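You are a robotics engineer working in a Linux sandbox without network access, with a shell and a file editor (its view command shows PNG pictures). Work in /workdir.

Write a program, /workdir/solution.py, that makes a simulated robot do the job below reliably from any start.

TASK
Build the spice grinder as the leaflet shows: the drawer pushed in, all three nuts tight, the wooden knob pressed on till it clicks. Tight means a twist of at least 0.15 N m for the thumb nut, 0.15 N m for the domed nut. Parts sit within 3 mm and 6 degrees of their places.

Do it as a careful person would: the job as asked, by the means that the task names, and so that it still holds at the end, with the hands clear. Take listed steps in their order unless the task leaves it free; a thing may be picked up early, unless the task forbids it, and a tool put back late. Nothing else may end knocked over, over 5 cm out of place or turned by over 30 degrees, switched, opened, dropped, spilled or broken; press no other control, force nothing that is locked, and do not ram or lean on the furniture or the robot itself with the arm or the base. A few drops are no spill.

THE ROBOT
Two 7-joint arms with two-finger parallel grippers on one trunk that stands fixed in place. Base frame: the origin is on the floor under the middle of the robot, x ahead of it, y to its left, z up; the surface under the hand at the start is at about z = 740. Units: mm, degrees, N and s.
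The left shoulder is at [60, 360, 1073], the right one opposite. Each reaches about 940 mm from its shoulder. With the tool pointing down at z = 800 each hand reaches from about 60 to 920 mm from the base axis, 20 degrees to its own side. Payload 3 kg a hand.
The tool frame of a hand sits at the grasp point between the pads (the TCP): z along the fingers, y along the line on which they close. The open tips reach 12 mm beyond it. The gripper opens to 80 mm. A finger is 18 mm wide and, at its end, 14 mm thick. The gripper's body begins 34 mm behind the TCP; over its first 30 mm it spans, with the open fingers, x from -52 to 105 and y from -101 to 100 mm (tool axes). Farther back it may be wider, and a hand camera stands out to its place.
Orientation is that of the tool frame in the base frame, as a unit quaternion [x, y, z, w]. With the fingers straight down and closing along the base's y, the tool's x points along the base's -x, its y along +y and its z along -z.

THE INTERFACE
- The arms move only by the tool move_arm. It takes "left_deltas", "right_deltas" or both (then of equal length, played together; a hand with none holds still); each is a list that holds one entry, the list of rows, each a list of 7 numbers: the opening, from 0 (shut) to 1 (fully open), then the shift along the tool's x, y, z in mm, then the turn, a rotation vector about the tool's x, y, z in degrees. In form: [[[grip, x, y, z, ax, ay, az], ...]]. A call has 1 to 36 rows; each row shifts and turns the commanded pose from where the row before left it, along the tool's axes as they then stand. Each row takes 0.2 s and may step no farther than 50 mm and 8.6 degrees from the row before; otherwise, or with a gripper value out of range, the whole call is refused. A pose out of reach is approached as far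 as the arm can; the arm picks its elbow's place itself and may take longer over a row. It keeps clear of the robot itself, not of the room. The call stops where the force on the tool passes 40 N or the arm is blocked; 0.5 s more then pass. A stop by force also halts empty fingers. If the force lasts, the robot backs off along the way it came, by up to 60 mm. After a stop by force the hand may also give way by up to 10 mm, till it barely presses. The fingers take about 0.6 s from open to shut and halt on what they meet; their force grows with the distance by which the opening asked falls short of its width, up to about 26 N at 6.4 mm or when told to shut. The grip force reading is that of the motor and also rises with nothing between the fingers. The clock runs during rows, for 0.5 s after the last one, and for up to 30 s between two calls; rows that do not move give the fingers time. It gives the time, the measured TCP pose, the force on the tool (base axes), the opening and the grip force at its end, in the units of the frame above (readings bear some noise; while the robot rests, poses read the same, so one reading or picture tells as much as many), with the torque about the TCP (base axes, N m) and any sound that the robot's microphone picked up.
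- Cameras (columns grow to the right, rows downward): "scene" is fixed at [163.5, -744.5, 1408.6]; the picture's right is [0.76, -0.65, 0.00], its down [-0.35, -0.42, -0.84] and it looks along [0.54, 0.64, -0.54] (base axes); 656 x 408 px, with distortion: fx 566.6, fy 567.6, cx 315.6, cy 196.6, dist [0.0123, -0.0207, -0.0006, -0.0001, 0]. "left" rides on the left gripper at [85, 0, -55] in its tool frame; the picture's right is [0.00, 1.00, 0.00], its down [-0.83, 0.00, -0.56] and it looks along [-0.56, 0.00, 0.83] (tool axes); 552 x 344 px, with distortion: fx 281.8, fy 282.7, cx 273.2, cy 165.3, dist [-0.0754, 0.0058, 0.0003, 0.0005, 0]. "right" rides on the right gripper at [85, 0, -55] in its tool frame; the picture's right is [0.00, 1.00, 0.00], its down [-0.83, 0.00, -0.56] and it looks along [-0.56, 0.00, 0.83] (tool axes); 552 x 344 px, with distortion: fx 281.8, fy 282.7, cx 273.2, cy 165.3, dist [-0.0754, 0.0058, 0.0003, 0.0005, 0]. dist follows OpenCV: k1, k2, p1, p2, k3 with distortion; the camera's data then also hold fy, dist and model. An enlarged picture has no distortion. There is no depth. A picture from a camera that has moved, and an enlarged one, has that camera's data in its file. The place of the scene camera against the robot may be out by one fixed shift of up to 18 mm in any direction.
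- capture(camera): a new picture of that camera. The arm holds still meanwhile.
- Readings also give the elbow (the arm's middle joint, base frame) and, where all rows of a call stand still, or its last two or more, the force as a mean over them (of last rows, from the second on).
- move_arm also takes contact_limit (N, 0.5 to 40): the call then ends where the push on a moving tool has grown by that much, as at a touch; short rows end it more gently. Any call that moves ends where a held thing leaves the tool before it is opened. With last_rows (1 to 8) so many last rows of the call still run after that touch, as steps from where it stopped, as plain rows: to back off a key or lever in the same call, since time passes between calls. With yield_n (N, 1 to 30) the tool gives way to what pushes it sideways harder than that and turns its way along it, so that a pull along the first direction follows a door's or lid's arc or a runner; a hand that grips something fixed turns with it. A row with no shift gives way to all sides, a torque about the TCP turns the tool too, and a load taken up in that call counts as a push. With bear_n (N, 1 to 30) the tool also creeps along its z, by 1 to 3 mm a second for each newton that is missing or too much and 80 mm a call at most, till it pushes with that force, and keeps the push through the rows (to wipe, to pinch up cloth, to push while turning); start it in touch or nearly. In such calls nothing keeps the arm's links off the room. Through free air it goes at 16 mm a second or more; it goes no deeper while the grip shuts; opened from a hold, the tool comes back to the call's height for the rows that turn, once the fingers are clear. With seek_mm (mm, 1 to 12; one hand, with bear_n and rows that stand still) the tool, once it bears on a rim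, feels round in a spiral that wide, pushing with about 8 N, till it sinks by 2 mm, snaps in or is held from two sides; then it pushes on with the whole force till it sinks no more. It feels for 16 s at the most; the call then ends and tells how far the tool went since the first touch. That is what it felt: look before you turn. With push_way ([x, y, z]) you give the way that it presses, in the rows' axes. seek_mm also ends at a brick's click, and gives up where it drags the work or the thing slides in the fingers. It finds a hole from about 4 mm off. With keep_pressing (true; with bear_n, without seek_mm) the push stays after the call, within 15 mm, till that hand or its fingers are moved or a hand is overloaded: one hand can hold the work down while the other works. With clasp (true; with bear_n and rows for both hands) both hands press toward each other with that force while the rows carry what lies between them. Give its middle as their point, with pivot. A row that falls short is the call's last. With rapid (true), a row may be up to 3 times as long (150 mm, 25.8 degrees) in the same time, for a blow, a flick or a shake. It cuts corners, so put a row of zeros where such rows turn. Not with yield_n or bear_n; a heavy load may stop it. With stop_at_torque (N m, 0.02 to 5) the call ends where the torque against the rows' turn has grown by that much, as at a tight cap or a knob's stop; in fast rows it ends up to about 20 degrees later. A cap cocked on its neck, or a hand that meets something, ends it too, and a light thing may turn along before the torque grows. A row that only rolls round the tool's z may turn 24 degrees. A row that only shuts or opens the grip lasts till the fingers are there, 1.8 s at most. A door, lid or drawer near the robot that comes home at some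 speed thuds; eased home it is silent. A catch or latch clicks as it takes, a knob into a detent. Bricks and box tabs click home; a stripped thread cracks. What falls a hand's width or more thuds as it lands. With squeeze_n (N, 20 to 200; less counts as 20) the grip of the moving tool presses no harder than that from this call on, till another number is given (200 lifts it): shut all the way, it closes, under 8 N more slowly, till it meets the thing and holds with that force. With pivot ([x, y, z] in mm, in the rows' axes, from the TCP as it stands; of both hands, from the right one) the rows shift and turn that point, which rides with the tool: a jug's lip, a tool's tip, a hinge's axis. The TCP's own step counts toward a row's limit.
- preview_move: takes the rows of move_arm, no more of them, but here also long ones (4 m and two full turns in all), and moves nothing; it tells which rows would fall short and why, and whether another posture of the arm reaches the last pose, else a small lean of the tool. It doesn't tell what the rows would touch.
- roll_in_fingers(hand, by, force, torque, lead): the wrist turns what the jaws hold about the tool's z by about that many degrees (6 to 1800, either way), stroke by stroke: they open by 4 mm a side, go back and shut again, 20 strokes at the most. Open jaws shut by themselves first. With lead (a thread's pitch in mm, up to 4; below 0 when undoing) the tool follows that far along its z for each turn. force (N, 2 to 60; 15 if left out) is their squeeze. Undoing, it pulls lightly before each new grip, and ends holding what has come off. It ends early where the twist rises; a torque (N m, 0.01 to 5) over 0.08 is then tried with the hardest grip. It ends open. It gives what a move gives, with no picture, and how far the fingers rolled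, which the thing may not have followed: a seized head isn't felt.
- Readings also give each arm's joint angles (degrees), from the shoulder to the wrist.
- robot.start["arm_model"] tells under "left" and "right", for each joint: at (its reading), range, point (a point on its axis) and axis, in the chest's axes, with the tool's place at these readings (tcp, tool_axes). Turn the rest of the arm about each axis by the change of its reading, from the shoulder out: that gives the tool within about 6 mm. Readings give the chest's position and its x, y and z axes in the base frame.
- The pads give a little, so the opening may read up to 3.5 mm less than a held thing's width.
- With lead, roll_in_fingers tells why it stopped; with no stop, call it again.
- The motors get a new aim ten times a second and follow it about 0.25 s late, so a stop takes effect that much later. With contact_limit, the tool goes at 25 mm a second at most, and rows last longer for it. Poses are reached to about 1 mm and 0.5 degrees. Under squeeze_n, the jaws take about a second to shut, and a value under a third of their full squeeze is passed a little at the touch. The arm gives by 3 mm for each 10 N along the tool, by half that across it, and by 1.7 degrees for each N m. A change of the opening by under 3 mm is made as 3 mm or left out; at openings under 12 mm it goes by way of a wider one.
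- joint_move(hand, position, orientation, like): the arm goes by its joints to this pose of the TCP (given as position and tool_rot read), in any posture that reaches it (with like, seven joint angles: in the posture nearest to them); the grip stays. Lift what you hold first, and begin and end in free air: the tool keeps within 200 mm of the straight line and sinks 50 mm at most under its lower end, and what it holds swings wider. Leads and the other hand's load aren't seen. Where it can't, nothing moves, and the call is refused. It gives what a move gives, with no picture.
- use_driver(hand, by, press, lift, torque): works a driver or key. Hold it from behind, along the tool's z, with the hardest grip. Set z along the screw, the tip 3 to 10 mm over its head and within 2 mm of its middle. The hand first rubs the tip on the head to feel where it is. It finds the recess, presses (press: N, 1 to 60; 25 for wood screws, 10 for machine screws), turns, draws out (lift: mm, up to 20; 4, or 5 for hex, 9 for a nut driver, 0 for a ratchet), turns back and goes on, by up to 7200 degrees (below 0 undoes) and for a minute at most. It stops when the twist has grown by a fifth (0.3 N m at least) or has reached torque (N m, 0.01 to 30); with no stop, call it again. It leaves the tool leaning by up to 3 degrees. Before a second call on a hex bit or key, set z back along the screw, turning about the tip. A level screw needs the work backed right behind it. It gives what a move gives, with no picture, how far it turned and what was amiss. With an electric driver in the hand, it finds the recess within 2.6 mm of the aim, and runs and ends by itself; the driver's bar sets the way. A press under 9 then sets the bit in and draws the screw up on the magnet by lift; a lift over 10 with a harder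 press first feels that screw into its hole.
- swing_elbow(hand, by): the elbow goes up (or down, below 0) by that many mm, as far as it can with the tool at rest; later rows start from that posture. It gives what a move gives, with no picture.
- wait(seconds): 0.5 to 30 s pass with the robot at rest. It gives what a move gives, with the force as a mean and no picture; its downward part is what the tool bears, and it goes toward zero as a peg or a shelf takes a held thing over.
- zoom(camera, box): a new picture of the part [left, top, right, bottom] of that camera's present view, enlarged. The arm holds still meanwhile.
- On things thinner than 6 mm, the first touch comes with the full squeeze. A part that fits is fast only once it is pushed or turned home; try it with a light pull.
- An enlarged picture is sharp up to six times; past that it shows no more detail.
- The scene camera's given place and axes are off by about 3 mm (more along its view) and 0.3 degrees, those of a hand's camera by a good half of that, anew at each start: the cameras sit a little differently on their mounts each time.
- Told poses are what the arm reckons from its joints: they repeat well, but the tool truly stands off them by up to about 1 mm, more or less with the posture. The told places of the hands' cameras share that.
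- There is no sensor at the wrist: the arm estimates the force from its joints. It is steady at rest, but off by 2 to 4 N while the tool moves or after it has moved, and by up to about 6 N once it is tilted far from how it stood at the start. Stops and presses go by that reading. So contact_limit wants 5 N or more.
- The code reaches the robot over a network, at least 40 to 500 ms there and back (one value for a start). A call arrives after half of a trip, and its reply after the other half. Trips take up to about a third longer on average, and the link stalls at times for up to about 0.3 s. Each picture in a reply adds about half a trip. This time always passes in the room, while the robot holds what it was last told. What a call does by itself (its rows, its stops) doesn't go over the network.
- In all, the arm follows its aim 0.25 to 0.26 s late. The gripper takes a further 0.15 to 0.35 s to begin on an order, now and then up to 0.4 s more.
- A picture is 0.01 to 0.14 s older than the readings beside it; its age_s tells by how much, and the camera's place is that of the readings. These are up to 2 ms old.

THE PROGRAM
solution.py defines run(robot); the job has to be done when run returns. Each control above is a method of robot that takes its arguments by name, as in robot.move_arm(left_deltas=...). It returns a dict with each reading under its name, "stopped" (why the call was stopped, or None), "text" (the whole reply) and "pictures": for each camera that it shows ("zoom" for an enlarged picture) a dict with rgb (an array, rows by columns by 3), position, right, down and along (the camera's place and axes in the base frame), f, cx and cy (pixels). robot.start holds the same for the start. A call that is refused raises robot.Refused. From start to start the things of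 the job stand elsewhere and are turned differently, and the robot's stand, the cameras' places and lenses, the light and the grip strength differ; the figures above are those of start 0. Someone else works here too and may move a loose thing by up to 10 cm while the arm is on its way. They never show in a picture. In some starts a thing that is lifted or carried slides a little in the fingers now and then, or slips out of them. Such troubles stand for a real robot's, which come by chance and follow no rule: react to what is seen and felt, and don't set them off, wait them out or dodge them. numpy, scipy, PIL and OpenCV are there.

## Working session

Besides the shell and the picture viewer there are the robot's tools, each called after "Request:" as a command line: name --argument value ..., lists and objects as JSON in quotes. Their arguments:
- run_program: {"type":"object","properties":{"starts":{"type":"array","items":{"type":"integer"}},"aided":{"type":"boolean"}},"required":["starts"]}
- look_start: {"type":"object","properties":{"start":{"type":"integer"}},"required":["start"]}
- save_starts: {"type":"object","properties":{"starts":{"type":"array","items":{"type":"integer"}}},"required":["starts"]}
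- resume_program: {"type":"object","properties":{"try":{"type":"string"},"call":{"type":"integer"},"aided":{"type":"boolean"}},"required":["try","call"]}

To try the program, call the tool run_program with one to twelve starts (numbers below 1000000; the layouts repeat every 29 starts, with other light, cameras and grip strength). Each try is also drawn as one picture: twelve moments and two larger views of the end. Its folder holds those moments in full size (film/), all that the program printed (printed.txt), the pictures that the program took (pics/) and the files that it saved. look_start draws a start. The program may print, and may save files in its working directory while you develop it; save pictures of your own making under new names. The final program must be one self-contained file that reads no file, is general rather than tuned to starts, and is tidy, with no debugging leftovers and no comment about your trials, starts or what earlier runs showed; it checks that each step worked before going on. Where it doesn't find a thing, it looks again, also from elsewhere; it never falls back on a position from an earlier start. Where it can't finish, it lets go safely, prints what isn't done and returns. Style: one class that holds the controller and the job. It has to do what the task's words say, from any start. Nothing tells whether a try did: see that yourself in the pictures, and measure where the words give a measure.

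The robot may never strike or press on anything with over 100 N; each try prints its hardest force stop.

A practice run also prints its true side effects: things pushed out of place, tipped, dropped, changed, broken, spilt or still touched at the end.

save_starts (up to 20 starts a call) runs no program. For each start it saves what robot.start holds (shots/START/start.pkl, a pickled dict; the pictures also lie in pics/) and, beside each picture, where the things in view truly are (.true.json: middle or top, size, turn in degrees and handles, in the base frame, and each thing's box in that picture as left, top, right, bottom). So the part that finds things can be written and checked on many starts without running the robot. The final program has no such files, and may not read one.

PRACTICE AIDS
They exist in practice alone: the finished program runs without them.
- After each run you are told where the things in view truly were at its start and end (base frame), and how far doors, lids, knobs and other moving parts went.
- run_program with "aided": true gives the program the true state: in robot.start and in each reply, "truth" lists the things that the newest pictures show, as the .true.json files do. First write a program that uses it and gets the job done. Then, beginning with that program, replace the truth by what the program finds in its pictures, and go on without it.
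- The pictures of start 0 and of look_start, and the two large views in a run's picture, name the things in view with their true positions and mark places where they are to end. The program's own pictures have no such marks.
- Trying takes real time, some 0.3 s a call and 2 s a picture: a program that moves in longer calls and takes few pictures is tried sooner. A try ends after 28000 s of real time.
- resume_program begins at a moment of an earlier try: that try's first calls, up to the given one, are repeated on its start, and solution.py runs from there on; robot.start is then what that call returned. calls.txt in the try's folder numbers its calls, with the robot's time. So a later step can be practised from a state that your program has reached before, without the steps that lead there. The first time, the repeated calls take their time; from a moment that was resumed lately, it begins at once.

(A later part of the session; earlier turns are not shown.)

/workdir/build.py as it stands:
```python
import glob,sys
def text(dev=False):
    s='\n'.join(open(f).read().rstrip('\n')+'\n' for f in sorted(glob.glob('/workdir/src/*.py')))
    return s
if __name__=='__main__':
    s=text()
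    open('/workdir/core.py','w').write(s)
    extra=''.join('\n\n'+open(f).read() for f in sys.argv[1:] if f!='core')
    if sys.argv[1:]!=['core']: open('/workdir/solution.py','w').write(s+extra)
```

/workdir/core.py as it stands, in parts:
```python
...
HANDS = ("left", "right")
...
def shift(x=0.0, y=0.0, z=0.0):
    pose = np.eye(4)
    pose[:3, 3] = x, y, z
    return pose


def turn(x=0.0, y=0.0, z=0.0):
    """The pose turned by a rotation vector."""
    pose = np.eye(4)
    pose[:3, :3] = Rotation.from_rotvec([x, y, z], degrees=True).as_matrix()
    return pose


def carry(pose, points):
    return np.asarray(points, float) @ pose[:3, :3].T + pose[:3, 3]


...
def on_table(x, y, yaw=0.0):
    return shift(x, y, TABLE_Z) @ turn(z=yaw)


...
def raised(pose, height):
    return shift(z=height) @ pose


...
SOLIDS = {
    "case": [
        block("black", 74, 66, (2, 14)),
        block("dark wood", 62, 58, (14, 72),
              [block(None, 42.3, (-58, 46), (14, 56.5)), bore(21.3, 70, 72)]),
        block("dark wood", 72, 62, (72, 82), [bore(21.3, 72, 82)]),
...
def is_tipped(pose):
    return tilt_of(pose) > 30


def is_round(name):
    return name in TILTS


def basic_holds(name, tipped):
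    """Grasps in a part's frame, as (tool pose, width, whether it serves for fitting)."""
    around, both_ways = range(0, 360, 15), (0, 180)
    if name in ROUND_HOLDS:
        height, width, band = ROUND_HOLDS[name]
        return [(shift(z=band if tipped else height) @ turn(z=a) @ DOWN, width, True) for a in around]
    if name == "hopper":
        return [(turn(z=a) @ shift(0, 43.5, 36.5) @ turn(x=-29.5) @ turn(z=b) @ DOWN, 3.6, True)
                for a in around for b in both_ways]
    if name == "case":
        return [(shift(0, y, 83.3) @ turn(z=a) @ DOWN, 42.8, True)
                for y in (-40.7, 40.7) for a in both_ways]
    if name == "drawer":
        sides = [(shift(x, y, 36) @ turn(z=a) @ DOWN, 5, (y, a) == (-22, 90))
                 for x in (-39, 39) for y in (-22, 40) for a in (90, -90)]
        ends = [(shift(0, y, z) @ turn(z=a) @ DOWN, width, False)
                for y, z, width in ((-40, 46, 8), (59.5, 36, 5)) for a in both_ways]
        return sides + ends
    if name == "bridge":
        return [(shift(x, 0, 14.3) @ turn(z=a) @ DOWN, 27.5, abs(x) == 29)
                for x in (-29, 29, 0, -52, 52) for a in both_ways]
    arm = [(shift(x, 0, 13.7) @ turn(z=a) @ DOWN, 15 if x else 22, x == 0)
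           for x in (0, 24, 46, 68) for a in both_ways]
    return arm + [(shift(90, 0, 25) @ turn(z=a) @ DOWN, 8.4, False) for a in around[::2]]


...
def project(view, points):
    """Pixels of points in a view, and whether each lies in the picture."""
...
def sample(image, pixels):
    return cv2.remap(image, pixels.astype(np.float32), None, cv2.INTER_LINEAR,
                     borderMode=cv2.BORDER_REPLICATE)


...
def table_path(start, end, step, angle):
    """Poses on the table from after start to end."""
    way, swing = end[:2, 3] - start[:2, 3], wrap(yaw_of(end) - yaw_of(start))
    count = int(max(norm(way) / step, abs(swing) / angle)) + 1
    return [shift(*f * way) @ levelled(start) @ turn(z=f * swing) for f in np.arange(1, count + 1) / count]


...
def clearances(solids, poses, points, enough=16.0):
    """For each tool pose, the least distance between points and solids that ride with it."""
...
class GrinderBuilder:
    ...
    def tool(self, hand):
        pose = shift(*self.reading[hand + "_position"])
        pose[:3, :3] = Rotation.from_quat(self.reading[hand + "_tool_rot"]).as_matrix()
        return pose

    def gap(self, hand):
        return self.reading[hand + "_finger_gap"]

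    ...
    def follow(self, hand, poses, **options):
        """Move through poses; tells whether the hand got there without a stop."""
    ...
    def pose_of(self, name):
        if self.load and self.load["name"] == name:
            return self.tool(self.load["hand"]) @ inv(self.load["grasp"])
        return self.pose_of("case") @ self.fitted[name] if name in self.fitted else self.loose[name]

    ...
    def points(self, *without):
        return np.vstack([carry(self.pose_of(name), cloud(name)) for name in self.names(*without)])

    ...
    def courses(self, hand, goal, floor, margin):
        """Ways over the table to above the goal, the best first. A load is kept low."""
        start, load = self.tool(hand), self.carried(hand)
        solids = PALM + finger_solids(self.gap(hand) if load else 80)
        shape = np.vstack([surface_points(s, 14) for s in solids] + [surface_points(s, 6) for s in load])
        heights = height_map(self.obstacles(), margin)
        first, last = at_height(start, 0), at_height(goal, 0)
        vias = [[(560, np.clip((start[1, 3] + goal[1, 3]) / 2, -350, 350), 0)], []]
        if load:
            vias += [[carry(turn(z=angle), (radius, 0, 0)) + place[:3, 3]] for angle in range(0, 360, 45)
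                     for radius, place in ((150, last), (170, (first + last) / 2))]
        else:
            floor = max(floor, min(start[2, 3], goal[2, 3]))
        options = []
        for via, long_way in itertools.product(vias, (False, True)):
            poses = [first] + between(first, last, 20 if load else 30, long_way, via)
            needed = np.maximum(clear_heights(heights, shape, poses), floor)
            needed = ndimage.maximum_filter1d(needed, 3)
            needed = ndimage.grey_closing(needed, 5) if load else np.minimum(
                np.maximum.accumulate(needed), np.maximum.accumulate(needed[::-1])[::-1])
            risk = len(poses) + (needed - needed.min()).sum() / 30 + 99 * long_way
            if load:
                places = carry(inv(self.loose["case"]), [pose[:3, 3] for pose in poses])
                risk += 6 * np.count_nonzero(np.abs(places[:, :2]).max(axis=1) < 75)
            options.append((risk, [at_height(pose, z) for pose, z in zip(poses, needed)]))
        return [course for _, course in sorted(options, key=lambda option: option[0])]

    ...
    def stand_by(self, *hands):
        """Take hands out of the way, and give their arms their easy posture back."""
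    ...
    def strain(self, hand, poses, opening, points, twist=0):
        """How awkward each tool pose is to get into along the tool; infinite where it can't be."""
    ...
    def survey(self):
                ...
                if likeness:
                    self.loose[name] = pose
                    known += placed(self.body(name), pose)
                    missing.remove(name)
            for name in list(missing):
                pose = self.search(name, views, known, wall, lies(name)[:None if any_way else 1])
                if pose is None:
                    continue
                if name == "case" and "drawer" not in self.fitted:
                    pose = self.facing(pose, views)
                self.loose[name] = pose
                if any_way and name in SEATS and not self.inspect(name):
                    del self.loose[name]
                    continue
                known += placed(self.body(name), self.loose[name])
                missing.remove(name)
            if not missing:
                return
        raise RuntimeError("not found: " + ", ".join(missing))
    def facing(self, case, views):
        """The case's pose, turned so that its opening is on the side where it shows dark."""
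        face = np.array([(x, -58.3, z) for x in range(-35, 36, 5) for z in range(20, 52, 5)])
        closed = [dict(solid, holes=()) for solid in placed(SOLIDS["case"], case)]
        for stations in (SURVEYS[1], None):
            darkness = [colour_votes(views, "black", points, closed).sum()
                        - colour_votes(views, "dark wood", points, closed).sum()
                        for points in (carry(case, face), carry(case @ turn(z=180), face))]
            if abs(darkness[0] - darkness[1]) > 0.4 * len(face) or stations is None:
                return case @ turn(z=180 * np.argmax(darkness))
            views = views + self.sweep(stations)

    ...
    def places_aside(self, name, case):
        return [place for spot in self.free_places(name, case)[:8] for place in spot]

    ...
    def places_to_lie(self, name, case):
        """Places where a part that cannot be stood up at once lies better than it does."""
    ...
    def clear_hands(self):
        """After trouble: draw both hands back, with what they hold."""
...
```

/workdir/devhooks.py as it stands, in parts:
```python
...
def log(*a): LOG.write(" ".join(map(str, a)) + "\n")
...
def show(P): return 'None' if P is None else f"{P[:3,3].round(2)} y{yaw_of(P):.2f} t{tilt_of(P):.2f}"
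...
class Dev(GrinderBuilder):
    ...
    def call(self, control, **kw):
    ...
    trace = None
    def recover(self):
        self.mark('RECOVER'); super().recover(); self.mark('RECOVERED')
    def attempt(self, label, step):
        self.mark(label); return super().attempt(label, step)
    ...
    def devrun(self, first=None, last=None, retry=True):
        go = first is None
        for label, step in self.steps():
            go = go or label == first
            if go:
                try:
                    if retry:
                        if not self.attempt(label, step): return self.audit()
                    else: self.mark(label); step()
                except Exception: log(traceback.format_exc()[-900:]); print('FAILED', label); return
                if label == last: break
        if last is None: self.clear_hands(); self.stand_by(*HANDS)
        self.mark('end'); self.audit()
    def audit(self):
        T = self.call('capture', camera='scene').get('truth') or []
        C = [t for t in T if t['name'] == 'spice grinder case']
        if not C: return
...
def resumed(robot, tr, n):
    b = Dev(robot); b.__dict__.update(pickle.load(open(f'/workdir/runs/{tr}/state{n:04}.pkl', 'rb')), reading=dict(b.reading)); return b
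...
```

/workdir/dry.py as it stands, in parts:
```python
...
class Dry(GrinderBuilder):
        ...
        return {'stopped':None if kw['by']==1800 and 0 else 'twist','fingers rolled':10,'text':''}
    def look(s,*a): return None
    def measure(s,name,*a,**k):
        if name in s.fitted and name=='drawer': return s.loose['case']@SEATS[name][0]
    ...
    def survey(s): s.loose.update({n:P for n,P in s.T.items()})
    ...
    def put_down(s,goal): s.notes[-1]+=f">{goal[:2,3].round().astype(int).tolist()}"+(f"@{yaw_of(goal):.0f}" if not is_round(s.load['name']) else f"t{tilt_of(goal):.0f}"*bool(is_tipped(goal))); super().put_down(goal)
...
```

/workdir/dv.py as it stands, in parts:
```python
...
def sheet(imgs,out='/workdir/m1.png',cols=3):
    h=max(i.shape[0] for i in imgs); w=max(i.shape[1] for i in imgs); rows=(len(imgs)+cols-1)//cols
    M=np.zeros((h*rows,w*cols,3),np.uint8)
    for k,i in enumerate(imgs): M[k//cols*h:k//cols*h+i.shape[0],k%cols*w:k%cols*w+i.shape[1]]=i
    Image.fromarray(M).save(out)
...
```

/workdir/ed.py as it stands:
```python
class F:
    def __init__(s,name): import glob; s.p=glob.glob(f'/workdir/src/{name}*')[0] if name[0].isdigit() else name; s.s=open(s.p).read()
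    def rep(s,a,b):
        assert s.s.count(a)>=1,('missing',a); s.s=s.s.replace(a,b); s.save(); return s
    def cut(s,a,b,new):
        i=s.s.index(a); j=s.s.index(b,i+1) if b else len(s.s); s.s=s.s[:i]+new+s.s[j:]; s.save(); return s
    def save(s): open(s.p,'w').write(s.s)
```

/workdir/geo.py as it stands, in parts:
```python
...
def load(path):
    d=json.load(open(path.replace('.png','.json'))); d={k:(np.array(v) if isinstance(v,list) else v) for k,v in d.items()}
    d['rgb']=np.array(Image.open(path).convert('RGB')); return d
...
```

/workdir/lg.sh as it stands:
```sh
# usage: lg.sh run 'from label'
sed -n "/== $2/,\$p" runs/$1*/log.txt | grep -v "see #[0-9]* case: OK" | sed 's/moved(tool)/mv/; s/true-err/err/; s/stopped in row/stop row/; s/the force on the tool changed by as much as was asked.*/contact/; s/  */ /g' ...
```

```bash
cd /workdir && export OMP_NUM_THREADS=1; python - <<'E'
from ed import F
F('70').rep('''        """Whether something lies on a part."""
        return clearances(SOLIDS[name], [raised(self.loose[name], 7)], self.points(name))[0] < -0.5''','''        """Whether something lies on a part; where the crank overlaps one, it is the crank."""
        lifted = raised(self.loose[name], 7)
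        return name != "crank" and clearances(SOLIDS[name], [lifted], self.points(name))[0] < -0.5''')
E
sh lg.sh 035_start6 "case" 260 | sed -n 7,42p | grep -v survey; sh lg.sh 034_start3 "case" 260 | sed -n 1,8p
```

```text
 see #24 collar: OK q0.64 c0.58 [ 500.56 -100.83 753.68] y-59.60 t0.86 mv [-0.12 0.05 4.82] [-0.11 0.89 0. ] err [0.62 0.21 0.18] yaw -90.0 tilt 1
 #29 70s r {'contact_limit': 6} p[499.6, -100.7, 758.6] F[-0.8, 0.9, 1.2] gap 37.8 stop row 5 (right hand): contact
 pick case left at [524. 92. 824.] heading -2 lean [ 0. -0. 0.]
 #38 89s l {'contact_limit': 10} p[525.0, 91.3, 823.3] F[0.1, -0.2, -0.3] gap 51.9 
 gap 42.9
 slide [560. 60. 740.14] y-120.00 t0.00
 #40 95s l {} p[564.5, 58.5, 823.9] F[-3.5, 1.3, 1.4] gap 43.8 stop row 15 (left hand): the force on the tool passed its limit at 40 N (the reading 
!! case: the case was held up on its way
== RECOVER (call 43, 99 s, real 168)
== RECOVERED (call 58, 120 s, real 193)
 pick case left at [561. 58. 824.] heading 27 lean [ 0. -0. 0.]
 #65 140s l {'contact_limit': 10} p[561.5, 56.4, 823.4] F[0.1, -0.1, 0.2] gap 51.7 
 gap 42.9
 slide [560. 60. 740.07] y-120.00 t0.00
== drawer (call 70, 151 s, real 238)
 pick drawer left at [877. 123. 779.] heading -14 lean [ 0. -19. 0.]
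 see #74 drawer: OK q0.60 c0.63 [890.08 79.57 739.89] y-103.71 t0.54 mv [-1.57 -0.2 0.81] [-0.16 0.03 0.09] err [ 1.27 -0.52 0.25] yaw -104.0 tilt 0
 #79 170s l {'contact_limit': 10} p[878.0, 122.8, 777.9] F[0.2, -0.7, -1.8] gap 21.8 
 gap 4.6
 put down [ 440.86 -300.23 740. ] y-105.00 t0.00
 see #84 drawer: OK q0.63 c0.56 [ 440.37 -300.03 758.8 ] y-104.64 t0.48 mv [-0.03 0.24 -0.53] [-0.49 0.84 -0.16] err [ 0.48 -1.18 0.16] yaw -105.0 tilt 0
 #86 186s l {'contact_limit': 6} p[430.4, -256.7, 777.8] F[1.1, 0.2, 3.5] gap 4.6 
 #90 200s l {'position': [450.0, 520.0, 1160.0], 'orientation': [0.0, 1.0, 0.0, 6.123233995736766e-17], 'like': [-24.929705457537224, -24.921306768121884, 2.27739283913237, 131.0214576337903, 1.0019788287609472, 73.89400706056696, -23.167561839574887]} p[450.0
 pick drawer right at [ 430. -257. 776.] heading -15 lean [-0. 0. -0.]
 see #96 drawer: OK q0.62 c0.61 [ 440.65 -299.17 739.19] y-104.65 t0.45 mv [1.1 0.94 0.8 ] [-0.06 0.44 -0.44] err [ 0.81 -0.23 -0.45] yaw -105.0 tilt 0
 #98 217s r {'contact_limit': 10} p[429.5, -256.2, 775.6] F[-0.5, 0.6, 1.2] gap 22.2 
 gap 4.6
 #101 224s r {} p[349.9, 39.4, 794.6] F[-1.5, -0.8, -1.5] gap 0.0 stop row 17 (right hand): the held thing left the tool; the commanded pose is now th 
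!! drawer: the drawer slipped out of the fingers
== RECOVER (call 101, 224 s, real 271)
 see #121 drawer: OK q0.44 c0.70 [350.47 -29.44 739.61] y-109.42 t0.41 mv [-0.6 0.56 0.95] [-0.13 -0.24 -0.1 ] err [ 0.31 0.54 -0.03] yaw -109.0 tilt 0
 see #121 drawer: OK q0.45 c0.70 [350.55 -29.42 739.35] y-109.42 t0.58 mv [-0.06 0.06 0.27] [-0.29 -0.5 -0. ] err [ 0.33 0.58 -0.29] yaw -109.0 tilt 0
== RECOVERED (call 121, 262 s, real 302)
 pick drawer right at [343. 15. 775.] heading -19 lean [-0. -0. 0.]
== case (call 13, 12 s, real 135)
 pick case right at [ 734. -136. 823.] heading 165 lean [-0. 0. -0.]
 #20 57s r {'contact_limit': 10} p[732.5, -134.6, 823.5] F[-0.9, 0.3, 0.0] gap 52.1 
 gap 43.0
 slide [700. -20. 739.37] y-150.00 t0.00
 #22 66s r {} p[677.1, -46.2, 824.9] F[0.2, -2.9, 0.5] gap 45.1 stop row 34 (right hand): the force on the tool passed its limit at 40 N (the readin 
!! case: the case was held up on its way
== RECOVER (call 25, 69 s, real 211)
```

```bash
cd /workdir && cat > e1.py <<'E'
def run(robot):
    b=resumed(robot,'035_start6',13); h='left'; b.opening[h]=0
    def tr():
        T=b.call('capture',camera='scene')['truth']; t=[t for t in T if t['name']=='spice grinder case'][0]; return t
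    t=tr(); C=on_table(*t['centre'][:2],t['yaw']); g=inv(C)@b.tool(h)
    path=[raised(p,2)@g for p in table_path(C,on_table(560,60,-120),6,2.5)]
    for k in range(0,len(path),3):
        ok=b.follow(h,path[k:k+3]); r=dict(b.reading); t=tr()
        log(k,ok,r[h+'_wrist_force'],r[h+'_wrist_torque'],r[h+'_finger_gap'],'want',show(b.tool(h)@inv(g)),'is',t['centre'],t['yaw'],t['tilt'])
E
python build.py devhooks.py e1.py
```

```text
(no output)
```

Request:
resume_program --try "035_start6" --call 39 --aided true

```text
start 6: the program ran to its end; ended at 108 s after 19 calls; force stops 0; side effects: grinder case is still touched; picture: runs/037_start6/film.png
truly, at the start (base frame, mm): spice grinder case middle [526.0, 133.0, 813.0], turned 178.0 degrees; grinder drawer middle [889.0, 80.0, 762.0], turned -104.0 degrees; grinding ring middle [675.0, -63.0, 751.0], turned 136.0 degrees; cone shaft middle [722.0, 243.0, 791.0], turned -69.0 degrees; copper hopper middle [593.0, 352.0, 761.0], turned 9.0 degrees; iron bridge middle [775.0, -215.0, 754.0], turned -102.0 degrees; white bushing middle [781.0, 48.0, 747.0], turned -52.0 degrees; notched collar middle [590.0, -5.0, 744.0], turned -31.0 degrees; red crank middle [574.0, -163.0, 752.0], turned 55.0 degrees; thumb nut middle [603.0, -420.0, 747.0], turned -163.0 degrees; thumb nut middle [749.0, 98.0, 747.0], turned -175.0 degrees; domed nut middle [671.0, 16.0, 749.0], turned 79.0 degrees; wooden knob middle [638.0, -344.0, 754.0], turned 14.0 degrees; grinder parts rest middle [748.0, -209.0, 745.0], turned -102.0 degrees
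truly, at the end (base frame, mm): spice grinder case middle [560.0, 61.0, 814.0], turned -126.0 degrees; grinder drawer middle [889.0, 80.0, 762.0], turned -104.0 degrees; grinding ring middle [675.0, -63.0, 751.0], turned 136.0 degrees; cone shaft middle [722.0, 243.0, 791.0], turned -69.0 degrees; copper hopper middle [593.0, 352.0, 761.0], turned 9.0 degrees; iron bridge middle [775.0, -215.0, 754.0], turned -102.0 degrees; white bushing middle [781.0, 48.0, 747.0], turned -52.0 degrees; notched collar middle [500.0, -101.0, 744.0], turned -90.0 degrees; red crank middle [574.0, -163.0, 752.0], turned 55.0 degrees; thumb nut middle [603.0, -420.0, 747.0], turned -163.0 degrees; thumb nut middle [749.0, 98.0, 747.0], turned -175.0 degrees; domed nut middle [671.0, 16.0, 749.0], turned 79.0 degrees; wooden knob middle [638.0, -344.0, 754.0], turned 14.0 degrees; grinder parts rest middle [748.0, -209.0, 745.0], turned -102.0 degrees; leaflet middle [955.0, -241.0, 873.0], turned -86.0 degrees
```

```bash
cd /workdir && cut -c1-200 runs/037*/log.txt
```

```text
0 True [-4.4, 3.6, -2.1] [0.32, 0.04, 0.05] 43.1 want [528.05 125.5  740.31] y-174.78 t0.34 is [528.0, 126.0, 814.0] -176.0 0
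3 True [-0.5, 2.7, -8.5] [-0.35, -0.06, -0.38] 43.1 want [535.67 114.61 740.44] y-167.30 t0.42 is [535.0, 115.0, 813.0] -169.0 0
6 True [-0.5, 4.3, -8.0] [-0.16, -0.03, -0.53] 43.1 want [537.93 106.33 741.83] y-159.66 t0.21 is [539.0, 107.0, 813.0] -162.0 0
9 True [-1.8, 2.7, -7.4] [-0.12, 0.11, -0.24] 43.3 want [542.83  97.38 742.64] y-152.27 t0.27 is [543.0, 97.0, 813.0] -155.0 0
12 True [-5.1, 0.5, -7.2] [-0.32, -0.15, -0.13] 43.6 want [546.6   88.97 743.27] y-144.87 t0.24 is [547.0, 90.0, 813.0] -148.0 0
15 True [-7.7, 1.5, -1.1] [0.09, 0.0, -0.16] 43.6 want [549.96  79.8  743.49] y-137.44 t0.19 is [550.0, 80.0, 814.0] -141.0 0
18 True [-7.6, 2.7, 0.6] [0.0, -0.23, -0.48] 44.0 want [554.2   71.56 743.24] y-129.69 t0.25 is [554.0, 72.0, 814.0] -135.0 0
21 True [-6.0, 2.3, 3.3] [-0.01, 0.06, -0.48] 44.0 want [559.35  63.08 742.15] y-122.61 t0.22 is [559.0, 64.0, 814.0] -129.0 0
24 True [-2.9, 0.2, 2.4] [0.25, 0.69, -0.33] 44.0 want [560.23  59.56 742.37] y-120.25 t0.17 is [560.0, 61.0, 813.0] -126.0 0
```

```bash
cd /workdir && export OMP_NUM_THREADS=1; cat > t25.py <<'E'
from dv import *
imgs=[]
for st in (0,3,6,7,11,13,16,19):
    s=pickle.load(open(f'shots/{st}/start.pkl','rb')); p=s['pictures']['scene']
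    cam=shift(*p['position']); cam[:3,:3]=np.transpose([p['right'],p['down'],p['along']])
    v=dict(rgb=np.ascontiguousarray(p['rgb'],np.uint8),camera=cam,fx=p['f'],fy=p.get('fy',p['f']),cx=p['cx'],cy=p['cy'],dist=p.get('dist',[0]*5))
    G=np.stack(np.meshgrid(np.arange(1300,100,-5.),np.arange(900,-900,-5.),indexing='ij'),-1)
    px,sh=project(v,np.dstack([G,np.full(G.shape[:2],740.)])); im=sample(v['rgb'],px)*sh[...,None]
    im=np.ascontiguousarray(np.clip(im*1.4,0,255).astype(np.uint8))
    for x in (300,400): im[(1300-x)//5,::3]=255,255,0
    for y in (-500,500): im[::3,(900-y)//5]=255,255,0
    imgs.append(im)
sheet(imgs,cols=4)
E
python t25.py
```

```text
(no output)
```

View /workdir/m1.png

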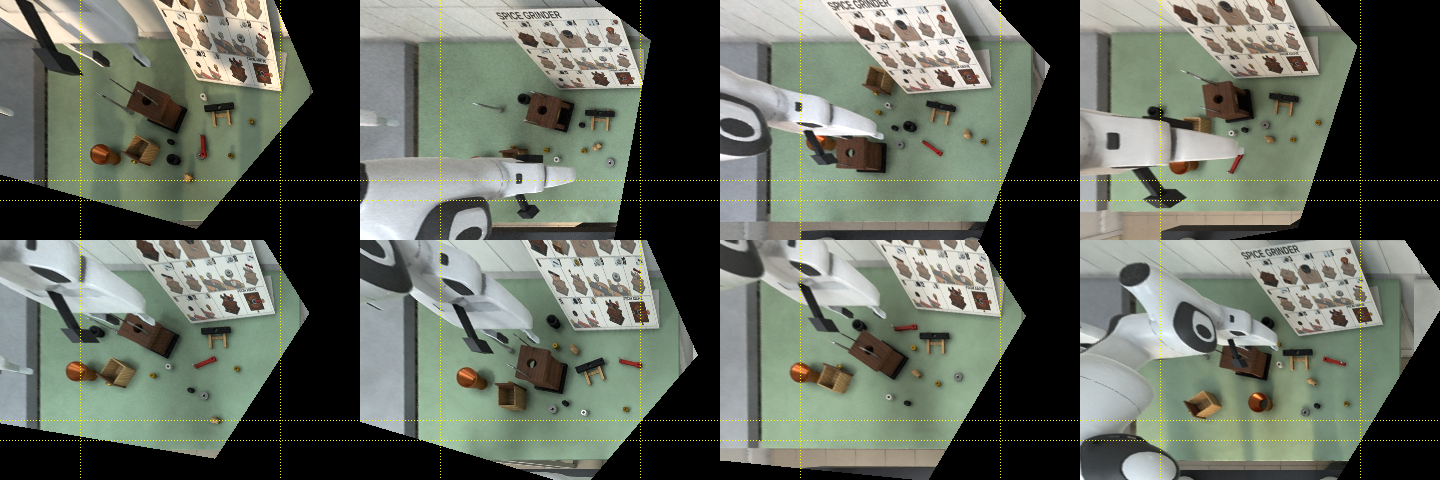

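```bash
cd /workdir && export OMP_NUM_THREADS=1; grep -h "survey" runs/035_start5/log.txt runs/034_start1/log.txt | grep -o "'drawer': ([^)]*)"; python - <<'E'
from ed import F
f=F('60')
f.rep('''                places = carry(inv(self.loose["case"]), [pose[:3, 3] for pose in poses])
                risk += 6 * np.count_nonzero(np.abs(places[:, :2]).max(axis=1) < 75)
''','''                places = np.array(poses)[:, :3, 3]
                over_case = np.abs(carry(inv(self.loose["case"]), places)[:, :2]).max(axis=1) < 75
                near_edge = (places[:, 0] < 390) | (np.abs(places[:, 1]) > 480)
                risk += 6 * np.count_nonzero(over_case | near_edge)
''')
f.rep('''                if name == "case" and "drawer" not in self.fitted:
                    pose = self.facing(pose, views)
''','''                if name == "case":
                    pose = self.facing(pose, views)
''').rep('''        face = np.array([(x, -58.3, z)''','''        if "drawer" in self.fitted:
            return case @ turn(z=180 * (case[:2, 0] @ self.loose["case"][:2, 0] < 0))
        face = np.array([(x, -58.3, z)''')
f=F('70')
f.cut('    def recover(self):','    def attempt','''    def free_hands(self):
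        """Draw the hands back, and put down what is still in one of them."""
        self.clear_hands()
        if self.load:
            hand, name, grasp = (self.load[key] for key in ("hand", "name", "grasp"))
            places = self.places_aside(name, self.loose["case"])
            if is_round(name) and is_tipped(self.pose_of(name)):
                places += self.places_to_lie(name, self.loose["case"])
            if not places:
                raise RuntimeError(f"there is no room for the {name}")
            costs = self.strain(hand, [raised(place, 4) @ grasp for place, _ in places],
                                self.gap(hand) + 9, self.points(name)) + [cost for _, cost in places]
            self.stand_by(*set(HANDS) - {hand})
            self.put_down(places[np.argmin(costs)][0])

    def recover(self):
        self.free_hands()
        self.survey()

''').rep('''        self.clear_hands()
        for hand in HANDS:
            with contextlib.suppress(RuntimeError):
                self.stand_by(hand)
''','''        for finish in (self.free_hands, *(functools.partial(self.stand_by, hand) for hand in HANDS)):
            with contextlib.suppress(RuntimeError, self.robot.Refused):
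                finish()
''')
F('dry.py').rep("    def look(s,*a): return None\n","    def look(s,*a): return None\n")
E
python dry.py 3 9 | cut -c1-200; python build.py devhooks.py
```

```text
'drawer': (710.0, 167.0, -71)
'drawer': (765.0, 168.0, -74)
'drawer': (674.0, 172.0, -89)
'drawer': (635.0, 206.0, -89)
3 OK 15s 265 case:r>[700, -20]@-150 ring:l[0, 10]>[640, 160] second nut:r[0, -10]>[480, 80] knob:r[0, 50]>[580, -300]
9 OK 12s 265 drawer:r>[461, -160]@-75 case:l[18, -10]>[640, 40]@15 domed nut:r[0, -10]>[740, -140] knob:r[0, -20]>[460, -300]
```

Request:
run_program --starts '[0,3,4,5,6,8,9,10,11,12]' --aided true

```text
start 0: the program ran to its end; ended at 552 s after 385 calls; force stops 1, the hardest at 50 N; side effects: none; picture: runs/038_start0/film.png
truly, at the start (base frame, mm): spice grinder case middle [726.0, 45.0, 813.0], turned 67.0 degrees; grinder drawer middle [537.0, 155.0, 762.0], turned -121.0 degrees; grinding ring middle [503.0, 8.0, 751.0], turned -130.0 degrees; cone shaft middle [743.0, 229.0, 791.0], turned -116.0 degrees; copper hopper middle [515.0, 315.0, 761.0], turned 106.0 degrees; iron bridge middle [758.0, -213.0, 754.0], turned -84.0 degrees; white bushing middle [811.0, -134.0, 747.0], turned -85.0 degrees; notched collar middle [528.0, -116.0, 744.0], turned 111.0 degrees; red crank middle [574.0, -133.0, 758.0], turned 7.0 degrees; thumb nut middle [526.0, -266.0, 747.0], turned 1.0 degrees; thumb nut middle [693.0, -366.0, 747.0], turned -23.0 degrees; domed nut middle [593.0, 26.0, 749.0], turned -48.0 degrees; wooden knob middle [417.0, -63.0, 754.0], turned 151.0 degrees; grinder parts rest middle [730.0, -217.0, 745.0], turned -84.0 degrees
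truly, at the end (base frame, mm): spice grinder case middle [658.0, -1.0, 813.0], turned -169.0 degrees; grinder drawer middle [654.0, 21.0, 776.0], turned -169.0 degrees; grinding ring middle [658.0, -1.0, 821.0], turned -154.0 degrees; cone shaft middle [658.0, -2.0, 861.0], turned -94.0 degrees; copper hopper middle [658.0, 0.0, 843.0], turned 98.0 degrees; iron bridge middle [658.0, -1.0, 871.0], turned -169.0 degrees; white bushing middle [811.0, -134.0, 747.0], turned -85.0 degrees; notched collar middle [528.0, -116.0, 744.0], turned 111.0 degrees; red crank middle [574.0, -133.0, 758.0], turned 7.0 degrees; thumb nut middle [526.0, -266.0, 747.0], turned 1.0 degrees; thumb nut middle [693.0, -366.0, 747.0], turned -23.0 degrees; domed nut middle [439.0, -161.0, 749.0], turned -73.0 degrees; wooden knob middle [417.0, -63.0, 754.0], turned 151.0 degrees; grinder parts rest middle [730.0, -217.0, 745.0], turned -84.0 degrees
shaft: the shaft does not go on
shaft: the shaft is not where it was
bridge: the bridge is not seated
bridge: the bridge is out of reach
bridge: the bridge is out of reach
bridge: the bridge is out of reach
bridge: the bridge is out of reach
bridge: the bridge is out of reach
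bridge: the bridge is out of reach
bridge: the bridge is out of reach

start 3: the program ran to its end; ended at 1295 s after 550 calls; force stops 0; side effects: none; picture: runs/038_start3/film.png
truly, at the start (base frame, mm): spice grinder case middle [743.0, -95.0, 813.0], turned -15.0 degrees; grinder drawer middle [527.0, 96.0, 762.0], turned 97.0 degrees; grinding ring middle [817.0, 58.0, 751.0], turned -45.0 degrees; cone shaft middle [768.0, 184.0, 791.0], turned -70.0 degrees; copper hopper middle [490.0, 254.0, 761.0], turned -151.0 degrees; iron bridge middle [746.0, -309.0, 754.0], turned -94.0 degrees; white bushing middle [523.0, -98.0, 747.0], turned 58.0 degrees; notched collar middle [506.0, -355.0, 744.0], turned -166.0 degrees; red crank middle [481.0, -3.0, 752.0], turned -170.0 degrees; thumb nut middle [564.0, -229.0, 747.0], turned 87.0 degrees; thumb nut middle [569.0, -45.0, 747.0], turned -72.0 degrees; domed nut middle [691.0, -219.0, 749.0], turned 96.0 degrees; wooden knob middle [584.0, -295.0, 754.0], turned -51.0 degrees; grinder parts rest middle [718.0, -307.0, 745.0], turned -94.0 degrees
truly, at the end (base frame, mm): spice grinder case middle [701.0, -39.0, 813.0], turned -160.0 degrees; grinder drawer middle [693.0, -18.0, 776.0], turned -160.0 degrees; grinding ring middle [701.0, -39.0, 821.0], turned -40.0 degrees; cone shaft middle [700.0, -39.0, 862.0], turned 11.0 degrees; copper hopper middle [700.0, -38.0, 843.0], turned -147.0 degrees; iron bridge middle [700.0, -39.0, 868.0], turned -160.0 degrees; white bushing middle [699.0, -39.0, 874.0], turned 64.0 degrees; notched collar middle [699.0, -39.0, 886.0], turned -176.0 degrees; red crank middle [658.0, -54.0, 902.0], turned -160.0 degrees; thumb nut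 middle [757.0, -19.0, 879.0], turned -1.0 degrees; thumb nut middle [644.0, -59.0, 879.0], turned 9.0 degrees; domed nut middle [698.0, -39.0, 909.0], turned 115.0 degrees; wooden knob middle [615.0, -69.0, 915.0], turned -117.0 degrees

start 4: the program ran to its end; ended at 433 s after 276 calls; force stops 1, the hardest at 40 N; side effects: none; picture: runs/038_start4/film.png
truly, at the start (base frame, mm): spice grinder case middle [828.0, 62.0, 813.0], turned -23.0 degrees; grinder drawer middle [602.0, 101.0, 762.0], turned -106.0 degrees; grinding ring middle [766.0, -79.0, 751.0], turned 175.0 degrees; cone shaft middle [783.0, 221.0, 791.0], turned -101.0 degrees; copper hopper middle [660.0, 252.0, 761.0], turned -158.0 degrees; iron bridge middle [733.0, -284.0, 754.0], turned -110.0 degrees; white bushing middle [445.0, 95.0, 747.0], turned 152.0 degrees; notched collar middle [560.0, -285.0, 744.0], turned -103.0 degrees; red crank middle [621.0, -462.0, 752.0], turned 129.0 degrees; thumb nut middle [514.0, -140.0, 747.0], turned 179.0 degrees; thumb nut middle [732.0, -174.0, 747.0], turned 62.0 degrees; domed nut middle [563.0, -48.0, 749.0], turned -19.0 degrees; wooden knob middle [447.0, -191.0, 754.0], turned -63.0 degrees; grinder parts rest middle [707.0, -275.0, 745.0], turned -110.0 degrees
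truly, at the end (base frame, mm): spice grinder case middle [684.0, 56.0, 813.0], turned -87.0 degrees; grinder drawer middle [662.0, 55.0, 776.0], turned -87.0 degrees; grinding ring middle [684.0, 56.0, 821.0], turned 133.0 degrees; cone shaft middle [683.0, 56.0, 861.0], turned -97.0 degrees; copper hopper middle [684.0, 57.0, 843.0], turned 177.0 degrees; iron bridge middle [685.0, 57.0, 874.0], turned -87.0 degrees; white bushing middle [445.0, 95.0, 747.0], turned 152.0 degrees; notched collar middle [560.0, -285.0, 744.0], turned -103.0 degrees; red crank middle [621.0, -462.0, 752.0], turned 129.0 degrees; thumb nut middle [514.0, -140.0, 747.0], turned 179.0 degrees; thumb nut middle [732.0, -174.0, 747.0], turned 62.0 degrees; domed nut middle [563.0, -48.0, 749.0], turned -19.0 degrees; wooden knob middle [447.0, -191.0, 754.0], turned -63.0 degrees; grinder parts rest middle [707.0, -275.0, 745.0], turned -110.0 degrees
bridge: the bridge is not seated
bridge: the bridge is out of reach
bridge: the bridge is out of reach
bridge: the bridge is out of reach
bridge: the bridge is out of reach
bridge: the bridge is out of reach
bridge: the bridge is out of reach
bridge: the bridge is out of reach

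start 5: the program ran to its end; ended at 1660 s after 721 calls; force stops 0; side effects: none; picture: runs/038_start5/film.png
truly, at the start (base frame, mm): spice grinder case middle [454.0, 95.0, 813.0], turned 7.0 degrees; grinder drawer middle [708.0, 167.0, 762.0], turned -71.0 degrees; grinding ring middle [679.0, -9.0, 751.0], turned 70.0 degrees; cone shaft middle [847.0, 282.0, 791.0], turned -86.0 degrees; copper hopper middle [572.0, 435.0, 761.0], turned 156.0 degrees; iron bridge middle [740.0, -136.0, 754.0], turned -81.0 degrees; white bushing middle [504.0, -167.0, 747.0], turned 141.0 degrees; notched collar middle [600.0, -30.0, 744.0], turned -132.0 degrees; red crank middle [463.0, -61.0, 752.0], turned -158.0 degrees; thumb nut middle [766.0, -15.0, 747.0], turned -141.0 degrees; thumb nut middle [739.0, -284.0, 747.0], turned -145.0 degrees; domed nut middle [585.0, -123.0, 749.0], turned 70.0 degrees; wooden knob middle [670.0, -254.0, 754.0], turned -31.0 degrees; grinder parts rest middle [712.0, -140.0, 745.0], turned -81.0 degrees; leaflet middle [944.0, -284.0, 873.0], turned -75.0 degrees
truly, at the end (base frame, mm): spice grinder case middle [558.0, 100.0, 813.0], turned -57.0 degrees; grinder drawer middle [539.0, 88.0, 776.0], turned -57.0 degrees; grinding ring middle [557.0, 101.0, 821.0], turned 47.0 degrees; cone shaft middle [557.0, 100.0, 862.0], turned -93.0 degrees; copper hopper middle [557.0, 100.0, 843.0], turned 160.0 degrees; iron bridge middle [557.0, 100.0, 868.0], turned -58.0 degrees; notched collar middle [557.0, 99.0, 886.0], turned 108.0 degrees; red crank middle [562.0, 55.0, 902.0], turned -84.0 degrees; thumb nut middle [526.0, 150.0, 879.0], turned 85.0 degrees; thumb nut middle [590.0, 49.0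, 879.0], turned -92.0 degrees; domed nut middle [558.0, 97.0, 909.0], turned -40.0 degrees; wooden knob middle [604.0, 24.0, 758.0], turned 125.0 degrees; grinder parts rest middle [712.0, -140.0, 745.0], turned -81.0 degrees
knob: the knob does not go on
knob: the knob is not seated
knob: the knob is not seated
knob: the knob is out of reach
knob: the left hand was stopped on its way
knob: the left hand was stopped on its way
knob: the left hand was stopped on its way
knob: the left hand was stopped on its way

start 6: the program ran to its end; ended at 1523 s after 596 calls; force stops 0; side effects: none; picture: runs/038_start6/film.png
truly, at the start (base frame, mm): spice grinder case middle [526.0, 133.0, 813.0], turned 178.0 degrees; grinder drawer middle [889.0, 80.0, 762.0], turned -104.0 degrees; grinding ring middle [675.0, -63.0, 751.0], turned 136.0 degrees; cone shaft middle [722.0, 243.0, 791.0], turned -69.0 degrees; copper hopper middle [593.0, 352.0, 761.0], turned 9.0 degrees; iron bridge middle [775.0, -215.0, 754.0], turned -102.0 degrees; white bushing middle [781.0, 48.0, 747.0], turned -52.0 degrees; notched collar middle [590.0, -5.0, 744.0], turned -31.0 degrees; red crank middle [574.0, -163.0, 752.0], turned 55.0 degrees; thumb nut middle [603.0, -420.0, 747.0], turned -163.0 degrees; thumb nut middle [749.0, 98.0, 747.0], turned -175.0 degrees; domed nut middle [671.0, 16.0, 749.0], turned 79.0 degrees; wooden knob middle [638.0, -344.0, 754.0], turned 14.0 degrees; grinder parts rest middle [748.0, -209.0, 745.0], turned -102.0 degrees
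truly, at the end (base frame, mm): spice grinder case middle [559.0, 61.0, 813.0], turned -129.0 degrees; grinder drawer middle [542.0, 75.0, 776.0], turned -129.0 degrees; grinding ring middle [559.0, 62.0, 821.0], turned 143.0 degrees; cone shaft middle [559.0, 61.0, 862.0], turned 44.0 degrees; copper hopper middle [559.0, 62.0, 843.0], turned 1.0 degrees; iron bridge middle [559.0, 61.0, 868.0], turned -129.0 degrees; notched collar middle [558.0, 61.0, 886.0], turned -114.0 degrees; red crank middle [532.0, 25.0, 902.0], turned -127.0 degrees; thumb nut middle [597.0, 108.0, 879.0], turned 146.0 degrees; thumb nut middle [521.0, 15.0, 879.0], turned -110.0 degrees; domed nut middle [558.0, 59.0, 909.0], turned -26.0 degrees; wooden knob middle [504.0, -11.0, 915.0], turned -47.0 degrees
ring: the ring is not where it was

start 8: the program ran to its end; ended at 1460 s after 667 calls; force stops 0; side effects: none; picture: runs/038_start8/film.png
truly, at the start (base frame, mm): spice grinder case middle [755.0, 59.0, 813.0], turned -1.0 degrees; grinder drawer middle [560.0, 97.0, 762.0], turned 123.0 degrees; grinding ring middle [881.0, 346.0, 751.0], turned -97.0 degrees; cone shaft middle [719.0, 261.0, 791.0], turned -112.0 degrees; copper hopper middle [573.0, 299.0, 761.0], turned 141.0 degrees; iron bridge middle [772.0, -236.0, 754.0], turned -107.0 degrees; white bushing middle [710.0, -73.0, 747.0], turned -55.0 degrees; notched collar middle [508.0, -149.0, 744.0], turned -40.0 degrees; red crank middle [432.0, -196.0, 752.0], turned -99.0 degrees; thumb nut middle [791.0, -85.0, 747.0], turned -144.0 degrees; thumb nut middle [598.0, -85.0, 747.0], turned -130.0 degrees; domed nut middle [893.0, -108.0, 749.0], turned -51.0 degrees; wooden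 knob middle [642.0, -218.0, 754.0], turned 114.0 degrees; grinder parts rest middle [745.0, -227.0, 745.0], turned -107.0 degrees; leaflet middle [960.0, -362.0, 873.0], turned -91.0 degrees
truly, at the end (base frame, mm): spice grinder case middle [621.0, 38.0, 813.0], turned -100.0 degrees; grinder drawer middle [600.0, 41.0, 776.0], turned -100.0 degrees; grinding ring middle [621.0, 39.0, 821.0], turned -42.0 degrees; cone shaft middle [621.0, 38.0, 862.0], turned -108.0 degrees; copper hopper middle [620.0, 39.0, 843.0], turned 162.0 degrees; iron bridge middle [621.0, 38.0, 868.0], turned -100.0 degrees; notched collar middle [621.0, 37.0, 885.0], turned -25.0 degrees; red crank middle [615.0, -6.0, 902.0], turned -99.0 degrees; thumb nut middle [611.0, -21.0, 879.0], turned -19.0 degrees; thumb nut middle [632.0, 97.0, 879.0], turned 126.0 degrees; domed nut middle [621.0, 36.0, 909.0], turned -54.0 degrees; wooden knob middle [608.0, -51.0, 915.0], turned 5.0 degrees
drawer: the drawer does not go in
ring: the left hand was stopped on its way
ring: the ring slipped out of the fingers

start 9: the program ran to its end; ended at 1507 s after 693 calls; force stops 0; side effects: none; picture: runs/038_start9/film.png
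truly, at the start (base frame, mm): spice grinder case middle [888.0, 46.0, 813.0], turned 59.0 degrees; grinder drawer middle [694.0, 4.0, 762.0], turned -4.0 degrees; grinding ring middle [452.0, -6.0, 751.0], turned -169.0 degrees; cone shaft middle [738.0, 270.0, 791.0], turned -72.0 degrees; copper hopper middle [511.0, 257.0, 761.0], turned 42.0 degrees; iron bridge middle [749.0, -258.0, 754.0], turned -83.0 degrees; white bushing middle [816.0, -286.0, 747.0], turned 31.0 degrees; notched collar middle [672.0, -137.0, 744.0], turned -76.0 degrees; red crank middle [768.0, -128.0, 752.0], turned 35.0 degrees; thumb nut middle [652.0, -391.0, 747.0], turned 119.0 degrees; thumb nut middle [610.0, -112.0, 747.0], turned 163.0 degrees; domed nut middle [850.0, -201.0, 749.0], turned -9.0 degrees; wooden knob middle [474.0, -307.0, 754.0], turned -170.0 degrees; grinder parts rest middle [721.0, -261.0, 745.0], turned -83.0 degrees
truly, at the end (base frame, mm): spice grinder case middle [642.0, 21.0, 813.0], turned 15.0 degrees; grinder drawer middle [648.0, 0.0, 776.0], turned 15.0 degrees; grinding ring middle [641.0, 20.0, 821.0], turned -180.0 degrees; copper hopper middle [642.0, 20.0, 843.0], turned 42.0 degrees; iron bridge middle [642.0, 20.0, 868.0], turned 15.0 degrees; white bushing middle [643.0, 21.0, 873.0], turned 30.0 degrees; notched collar middle [643.0, 21.0, 885.0], turned 165.0 degrees; red crank middle [686.0, 32.0, 901.0], turned 15.0 degrees; thumb nut middle [700.0, 37.0, 879.0], turned 174.0 degrees; thumb nut middle [584.0, 5.0, 879.0], turned 13.0 degrees; domed nut middle [645.0, 21.0, 909.0], turned 60.0 degrees; wooden knob middle [730.0, 44.0, 914.0], turned -1.0 degrees
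drawer: the drawer is not where it was
ring: the right hand was stopped on its way
ring: the ring slipped out of the fingers
domed nut: the domed nut slipped out of the fingers
domed nut: the domed nut is not where it was

start 10: the program ran to its end; ended at 1451 s after 576 calls; force stops 0; side effects: none; picture: runs/038_start10/film.png
truly, at the start (base frame, mm): spice grinder case middle [661.0, -20.0, 813.0], turned 76.0 degrees; grinder drawer middle [512.0, 222.0, 762.0], turned 19.0 degrees; grinding ring middle [794.0, -32.0, 751.0], turned -107.0 degrees; cone shaft middle [694.0, 117.0, 791.0], turned -75.0 degrees; copper hopper middle [681.0, 301.0, 761.0], turned 91.0 degrees; iron bridge middle [736.0, -300.0, 754.0], turned -90.0 degrees; white bushing middle [674.0, -219.0, 747.0], turned -160.0 degrees; notched collar middle [578.0, -158.0, 744.0], turned -107.0 degrees; red crank middle [548.0, -239.0, 752.0], turned 0.0 degrees; thumb nut middle [517.0, 78.0, 747.0], turned -150.0 degrees; thumb nut middle [676.0, -146.0, 747.0], turned 56.0 degrees; domed nut middle [819.0, -242.0, 749.0], turned 24.0 degrees; wooden knob middle [612.0, -300.0, 754.0], turned 149.0 degrees; grinder parts rest middle [708.0, -300.0, 745.0], turned -90.0 degrees
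truly, at the end (base frame, mm): spice grinder case middle [619.0, 3.0, 813.0], turned -3.0 degrees; grinder drawer middle [618.0, -19.0, 776.0], turned -3.0 degrees; grinding ring middle [619.0, 3.0, 821.0], turned -92.0 degrees; copper hopper middle [619.0, 4.0, 843.0], turned 87.0 degrees; iron bridge middle [619.0, 3.0, 868.0], turned 177.0 degrees; notched collar middle [620.0, 3.0, 885.0], turned -123.0 degrees; red crank middle [664.0, 1.0, 902.0], turned -3.0 degrees; thumb nut middle [559.0, 7.0, 879.0], turned 176.0 degrees; thumb nut middle [679.0, 0.0, 879.0], turned 28.0 degrees; domed nut middle [621.0, 3.0, 909.0], turned -95.0 degrees; wooden knob middle [710.0, -2.0, 915.0], turned 120.0 degrees

start 11: the program ran to its end; ended at 468 s after 275 calls; force stops 0; side effects: none; picture: runs/038_start11/film.png
truly, at the start (base frame, mm): spice grinder case middle [805.0, 92.0, 813.0], turned -116.0 degrees; grinder drawer middle [627.0, 282.0, 762.0], turned -124.0 degrees; grinding ring middle [839.0, 391.0, 751.0], turned 144.0 degrees; cone shaft middle [841.0, 294.0, 791.0], turned -82.0 degrees; copper hopper middle [633.0, 440.0, 761.0], turned -174.0 degrees; iron bridge middle [846.0, -194.0, 754.0], turned -86.0 degrees; white bushing middle [670.0, 40.0, 747.0], turned 47.0 degrees; notched collar middle [529.0, -130.0, 744.0], turned 117.0 degrees; red crank middle [694.0, -132.0, 752.0], turned 113.0 degrees; thumb nut middle [660.0, -293.0, 747.0], turned -58.0 degrees; thumb nut middle [627.0, 121.0, 747.0], turned 143.0 degrees; domed nut middle [555.0, -67.0, 749.0], turned 46.0 degrees; wooden knob middle [405.0, -192.0, 754.0], turned -116.0 degrees; grinder parts rest middle [818.0, -195.0, 745.0],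 turned -86.0 degrees; leaflet middle [1010.0, -261.0, 873.0], turned -83.0 degrees
truly, at the end (base frame, mm): spice grinder case middle [624.0, 42.0, 813.0], turned -119.0 degrees; grinder drawer middle [605.0, 52.0, 776.0], turned -119.0 degrees; grinding ring middle [624.0, 42.0, 821.0], turned 121.0 degrees; cone shaft middle [624.0, 41.0, 861.0], turned -81.0 degrees; copper hopper middle [624.0, 41.0, 843.0], turned -174.0 degrees; iron bridge middle [872.0, -192.0, 754.0], turned -86.0 degrees; white bushing middle [459.0, -61.0, 747.0], turned 167.0 degrees; notched collar middle [529.0, -130.0, 744.0], turned 117.0 degrees; red crank middle [694.0, -132.0, 752.0], turned 113.0 degrees; thumb nut middle [660.0, -293.0, 747.0], turned -58.0 degrees; thumb nut middle [480.0, 240.0, 747.0], turned 143.0 degrees; domed nut middle [555.0, -67.0, 749.0], turned 46.0 degrees; wooden knob middle [405.0, -192.0, 754.0], turned -116.0 degrees
bridge: the fingers missed the bridge
bridge: the bridge is out of reach
bridge: the bridge is out of reach
bridge: the bridge is out of reach
bridge: the bridge is out of reach
bridge: the bridge is out of reach
bridge: the bridge is out of reach
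bridge: the bridge is out of reach

start 12: the program ran to its end; ended at 1373 s after 565 calls; force stops 0; side effects: none; picture: runs/038_start12/film.png
truly, at the start (base frame, mm): spice grinder case middle [531.0, 252.0, 813.0], turned 107.0 degrees; grinder drawer middle [529.0, 40.0, 762.0], turned 83.0 degrees; grinding ring middle [884.0, 271.0, 751.0], turned 74.0 degrees; cone shaft middle [662.0, 291.0, 791.0], turned -120.0 degrees; copper hopper middle [731.0, 425.0, 761.0], turned 87.0 degrees; iron bridge middle [747.0, -207.0, 754.0], turned -95.0 degrees; white bushing middle [556.0, -212.0, 747.0], turned 145.0 degrees; notched collar middle [776.0, -55.0, 744.0], turned -95.0 degrees; red crank middle [651.0, -268.0, 752.0], turned -85.0 degrees; thumb nut middle [549.0, -126.0, 747.0], turned 33.0 degrees; thumb nut middle [811.0, -186.0, 747.0], turned -127.0 degrees; domed nut middle [457.0, -209.0, 749.0], turned -44.0 degrees; wooden knob middle [550.0, -66.0, 754.0], turned -29.0 degrees; grinder parts rest middle [719.0, -205.0, 745.0], turned -95.0 degrees
truly, at the end (base frame, mm): spice grinder case middle [621.0, 40.0, 813.0], turned -141.0 degrees; grinder drawer middle [608.0, 58.0, 776.0], turned -141.0 degrees; grinding ring middle [621.0, 41.0, 821.0], turned 61.0 degrees; cone shaft middle [621.0, 40.0, 862.0], turned -148.0 degrees; copper hopper middle [620.0, 41.0, 843.0], turned 81.0 degrees; iron bridge middle [622.0, 40.0, 868.0], turned -141.0 degrees; notched collar middle [620.0, 40.0, 885.0], turned -107.0 degrees; red crank middle [587.0, 11.0, 902.0], turned -139.0 degrees; thumb nut middle [668.0, 78.0, 879.0], turned -51.0 degrees; thumb nut middle [575.0, 3.0, 879.0], turned -36.0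 degrees; domed nut middle [620.0, 39.0, 909.0], turned -128.0 degrees; wooden knob middle [553.0, -19.0, 916.0], turned 25.0 degrees
```

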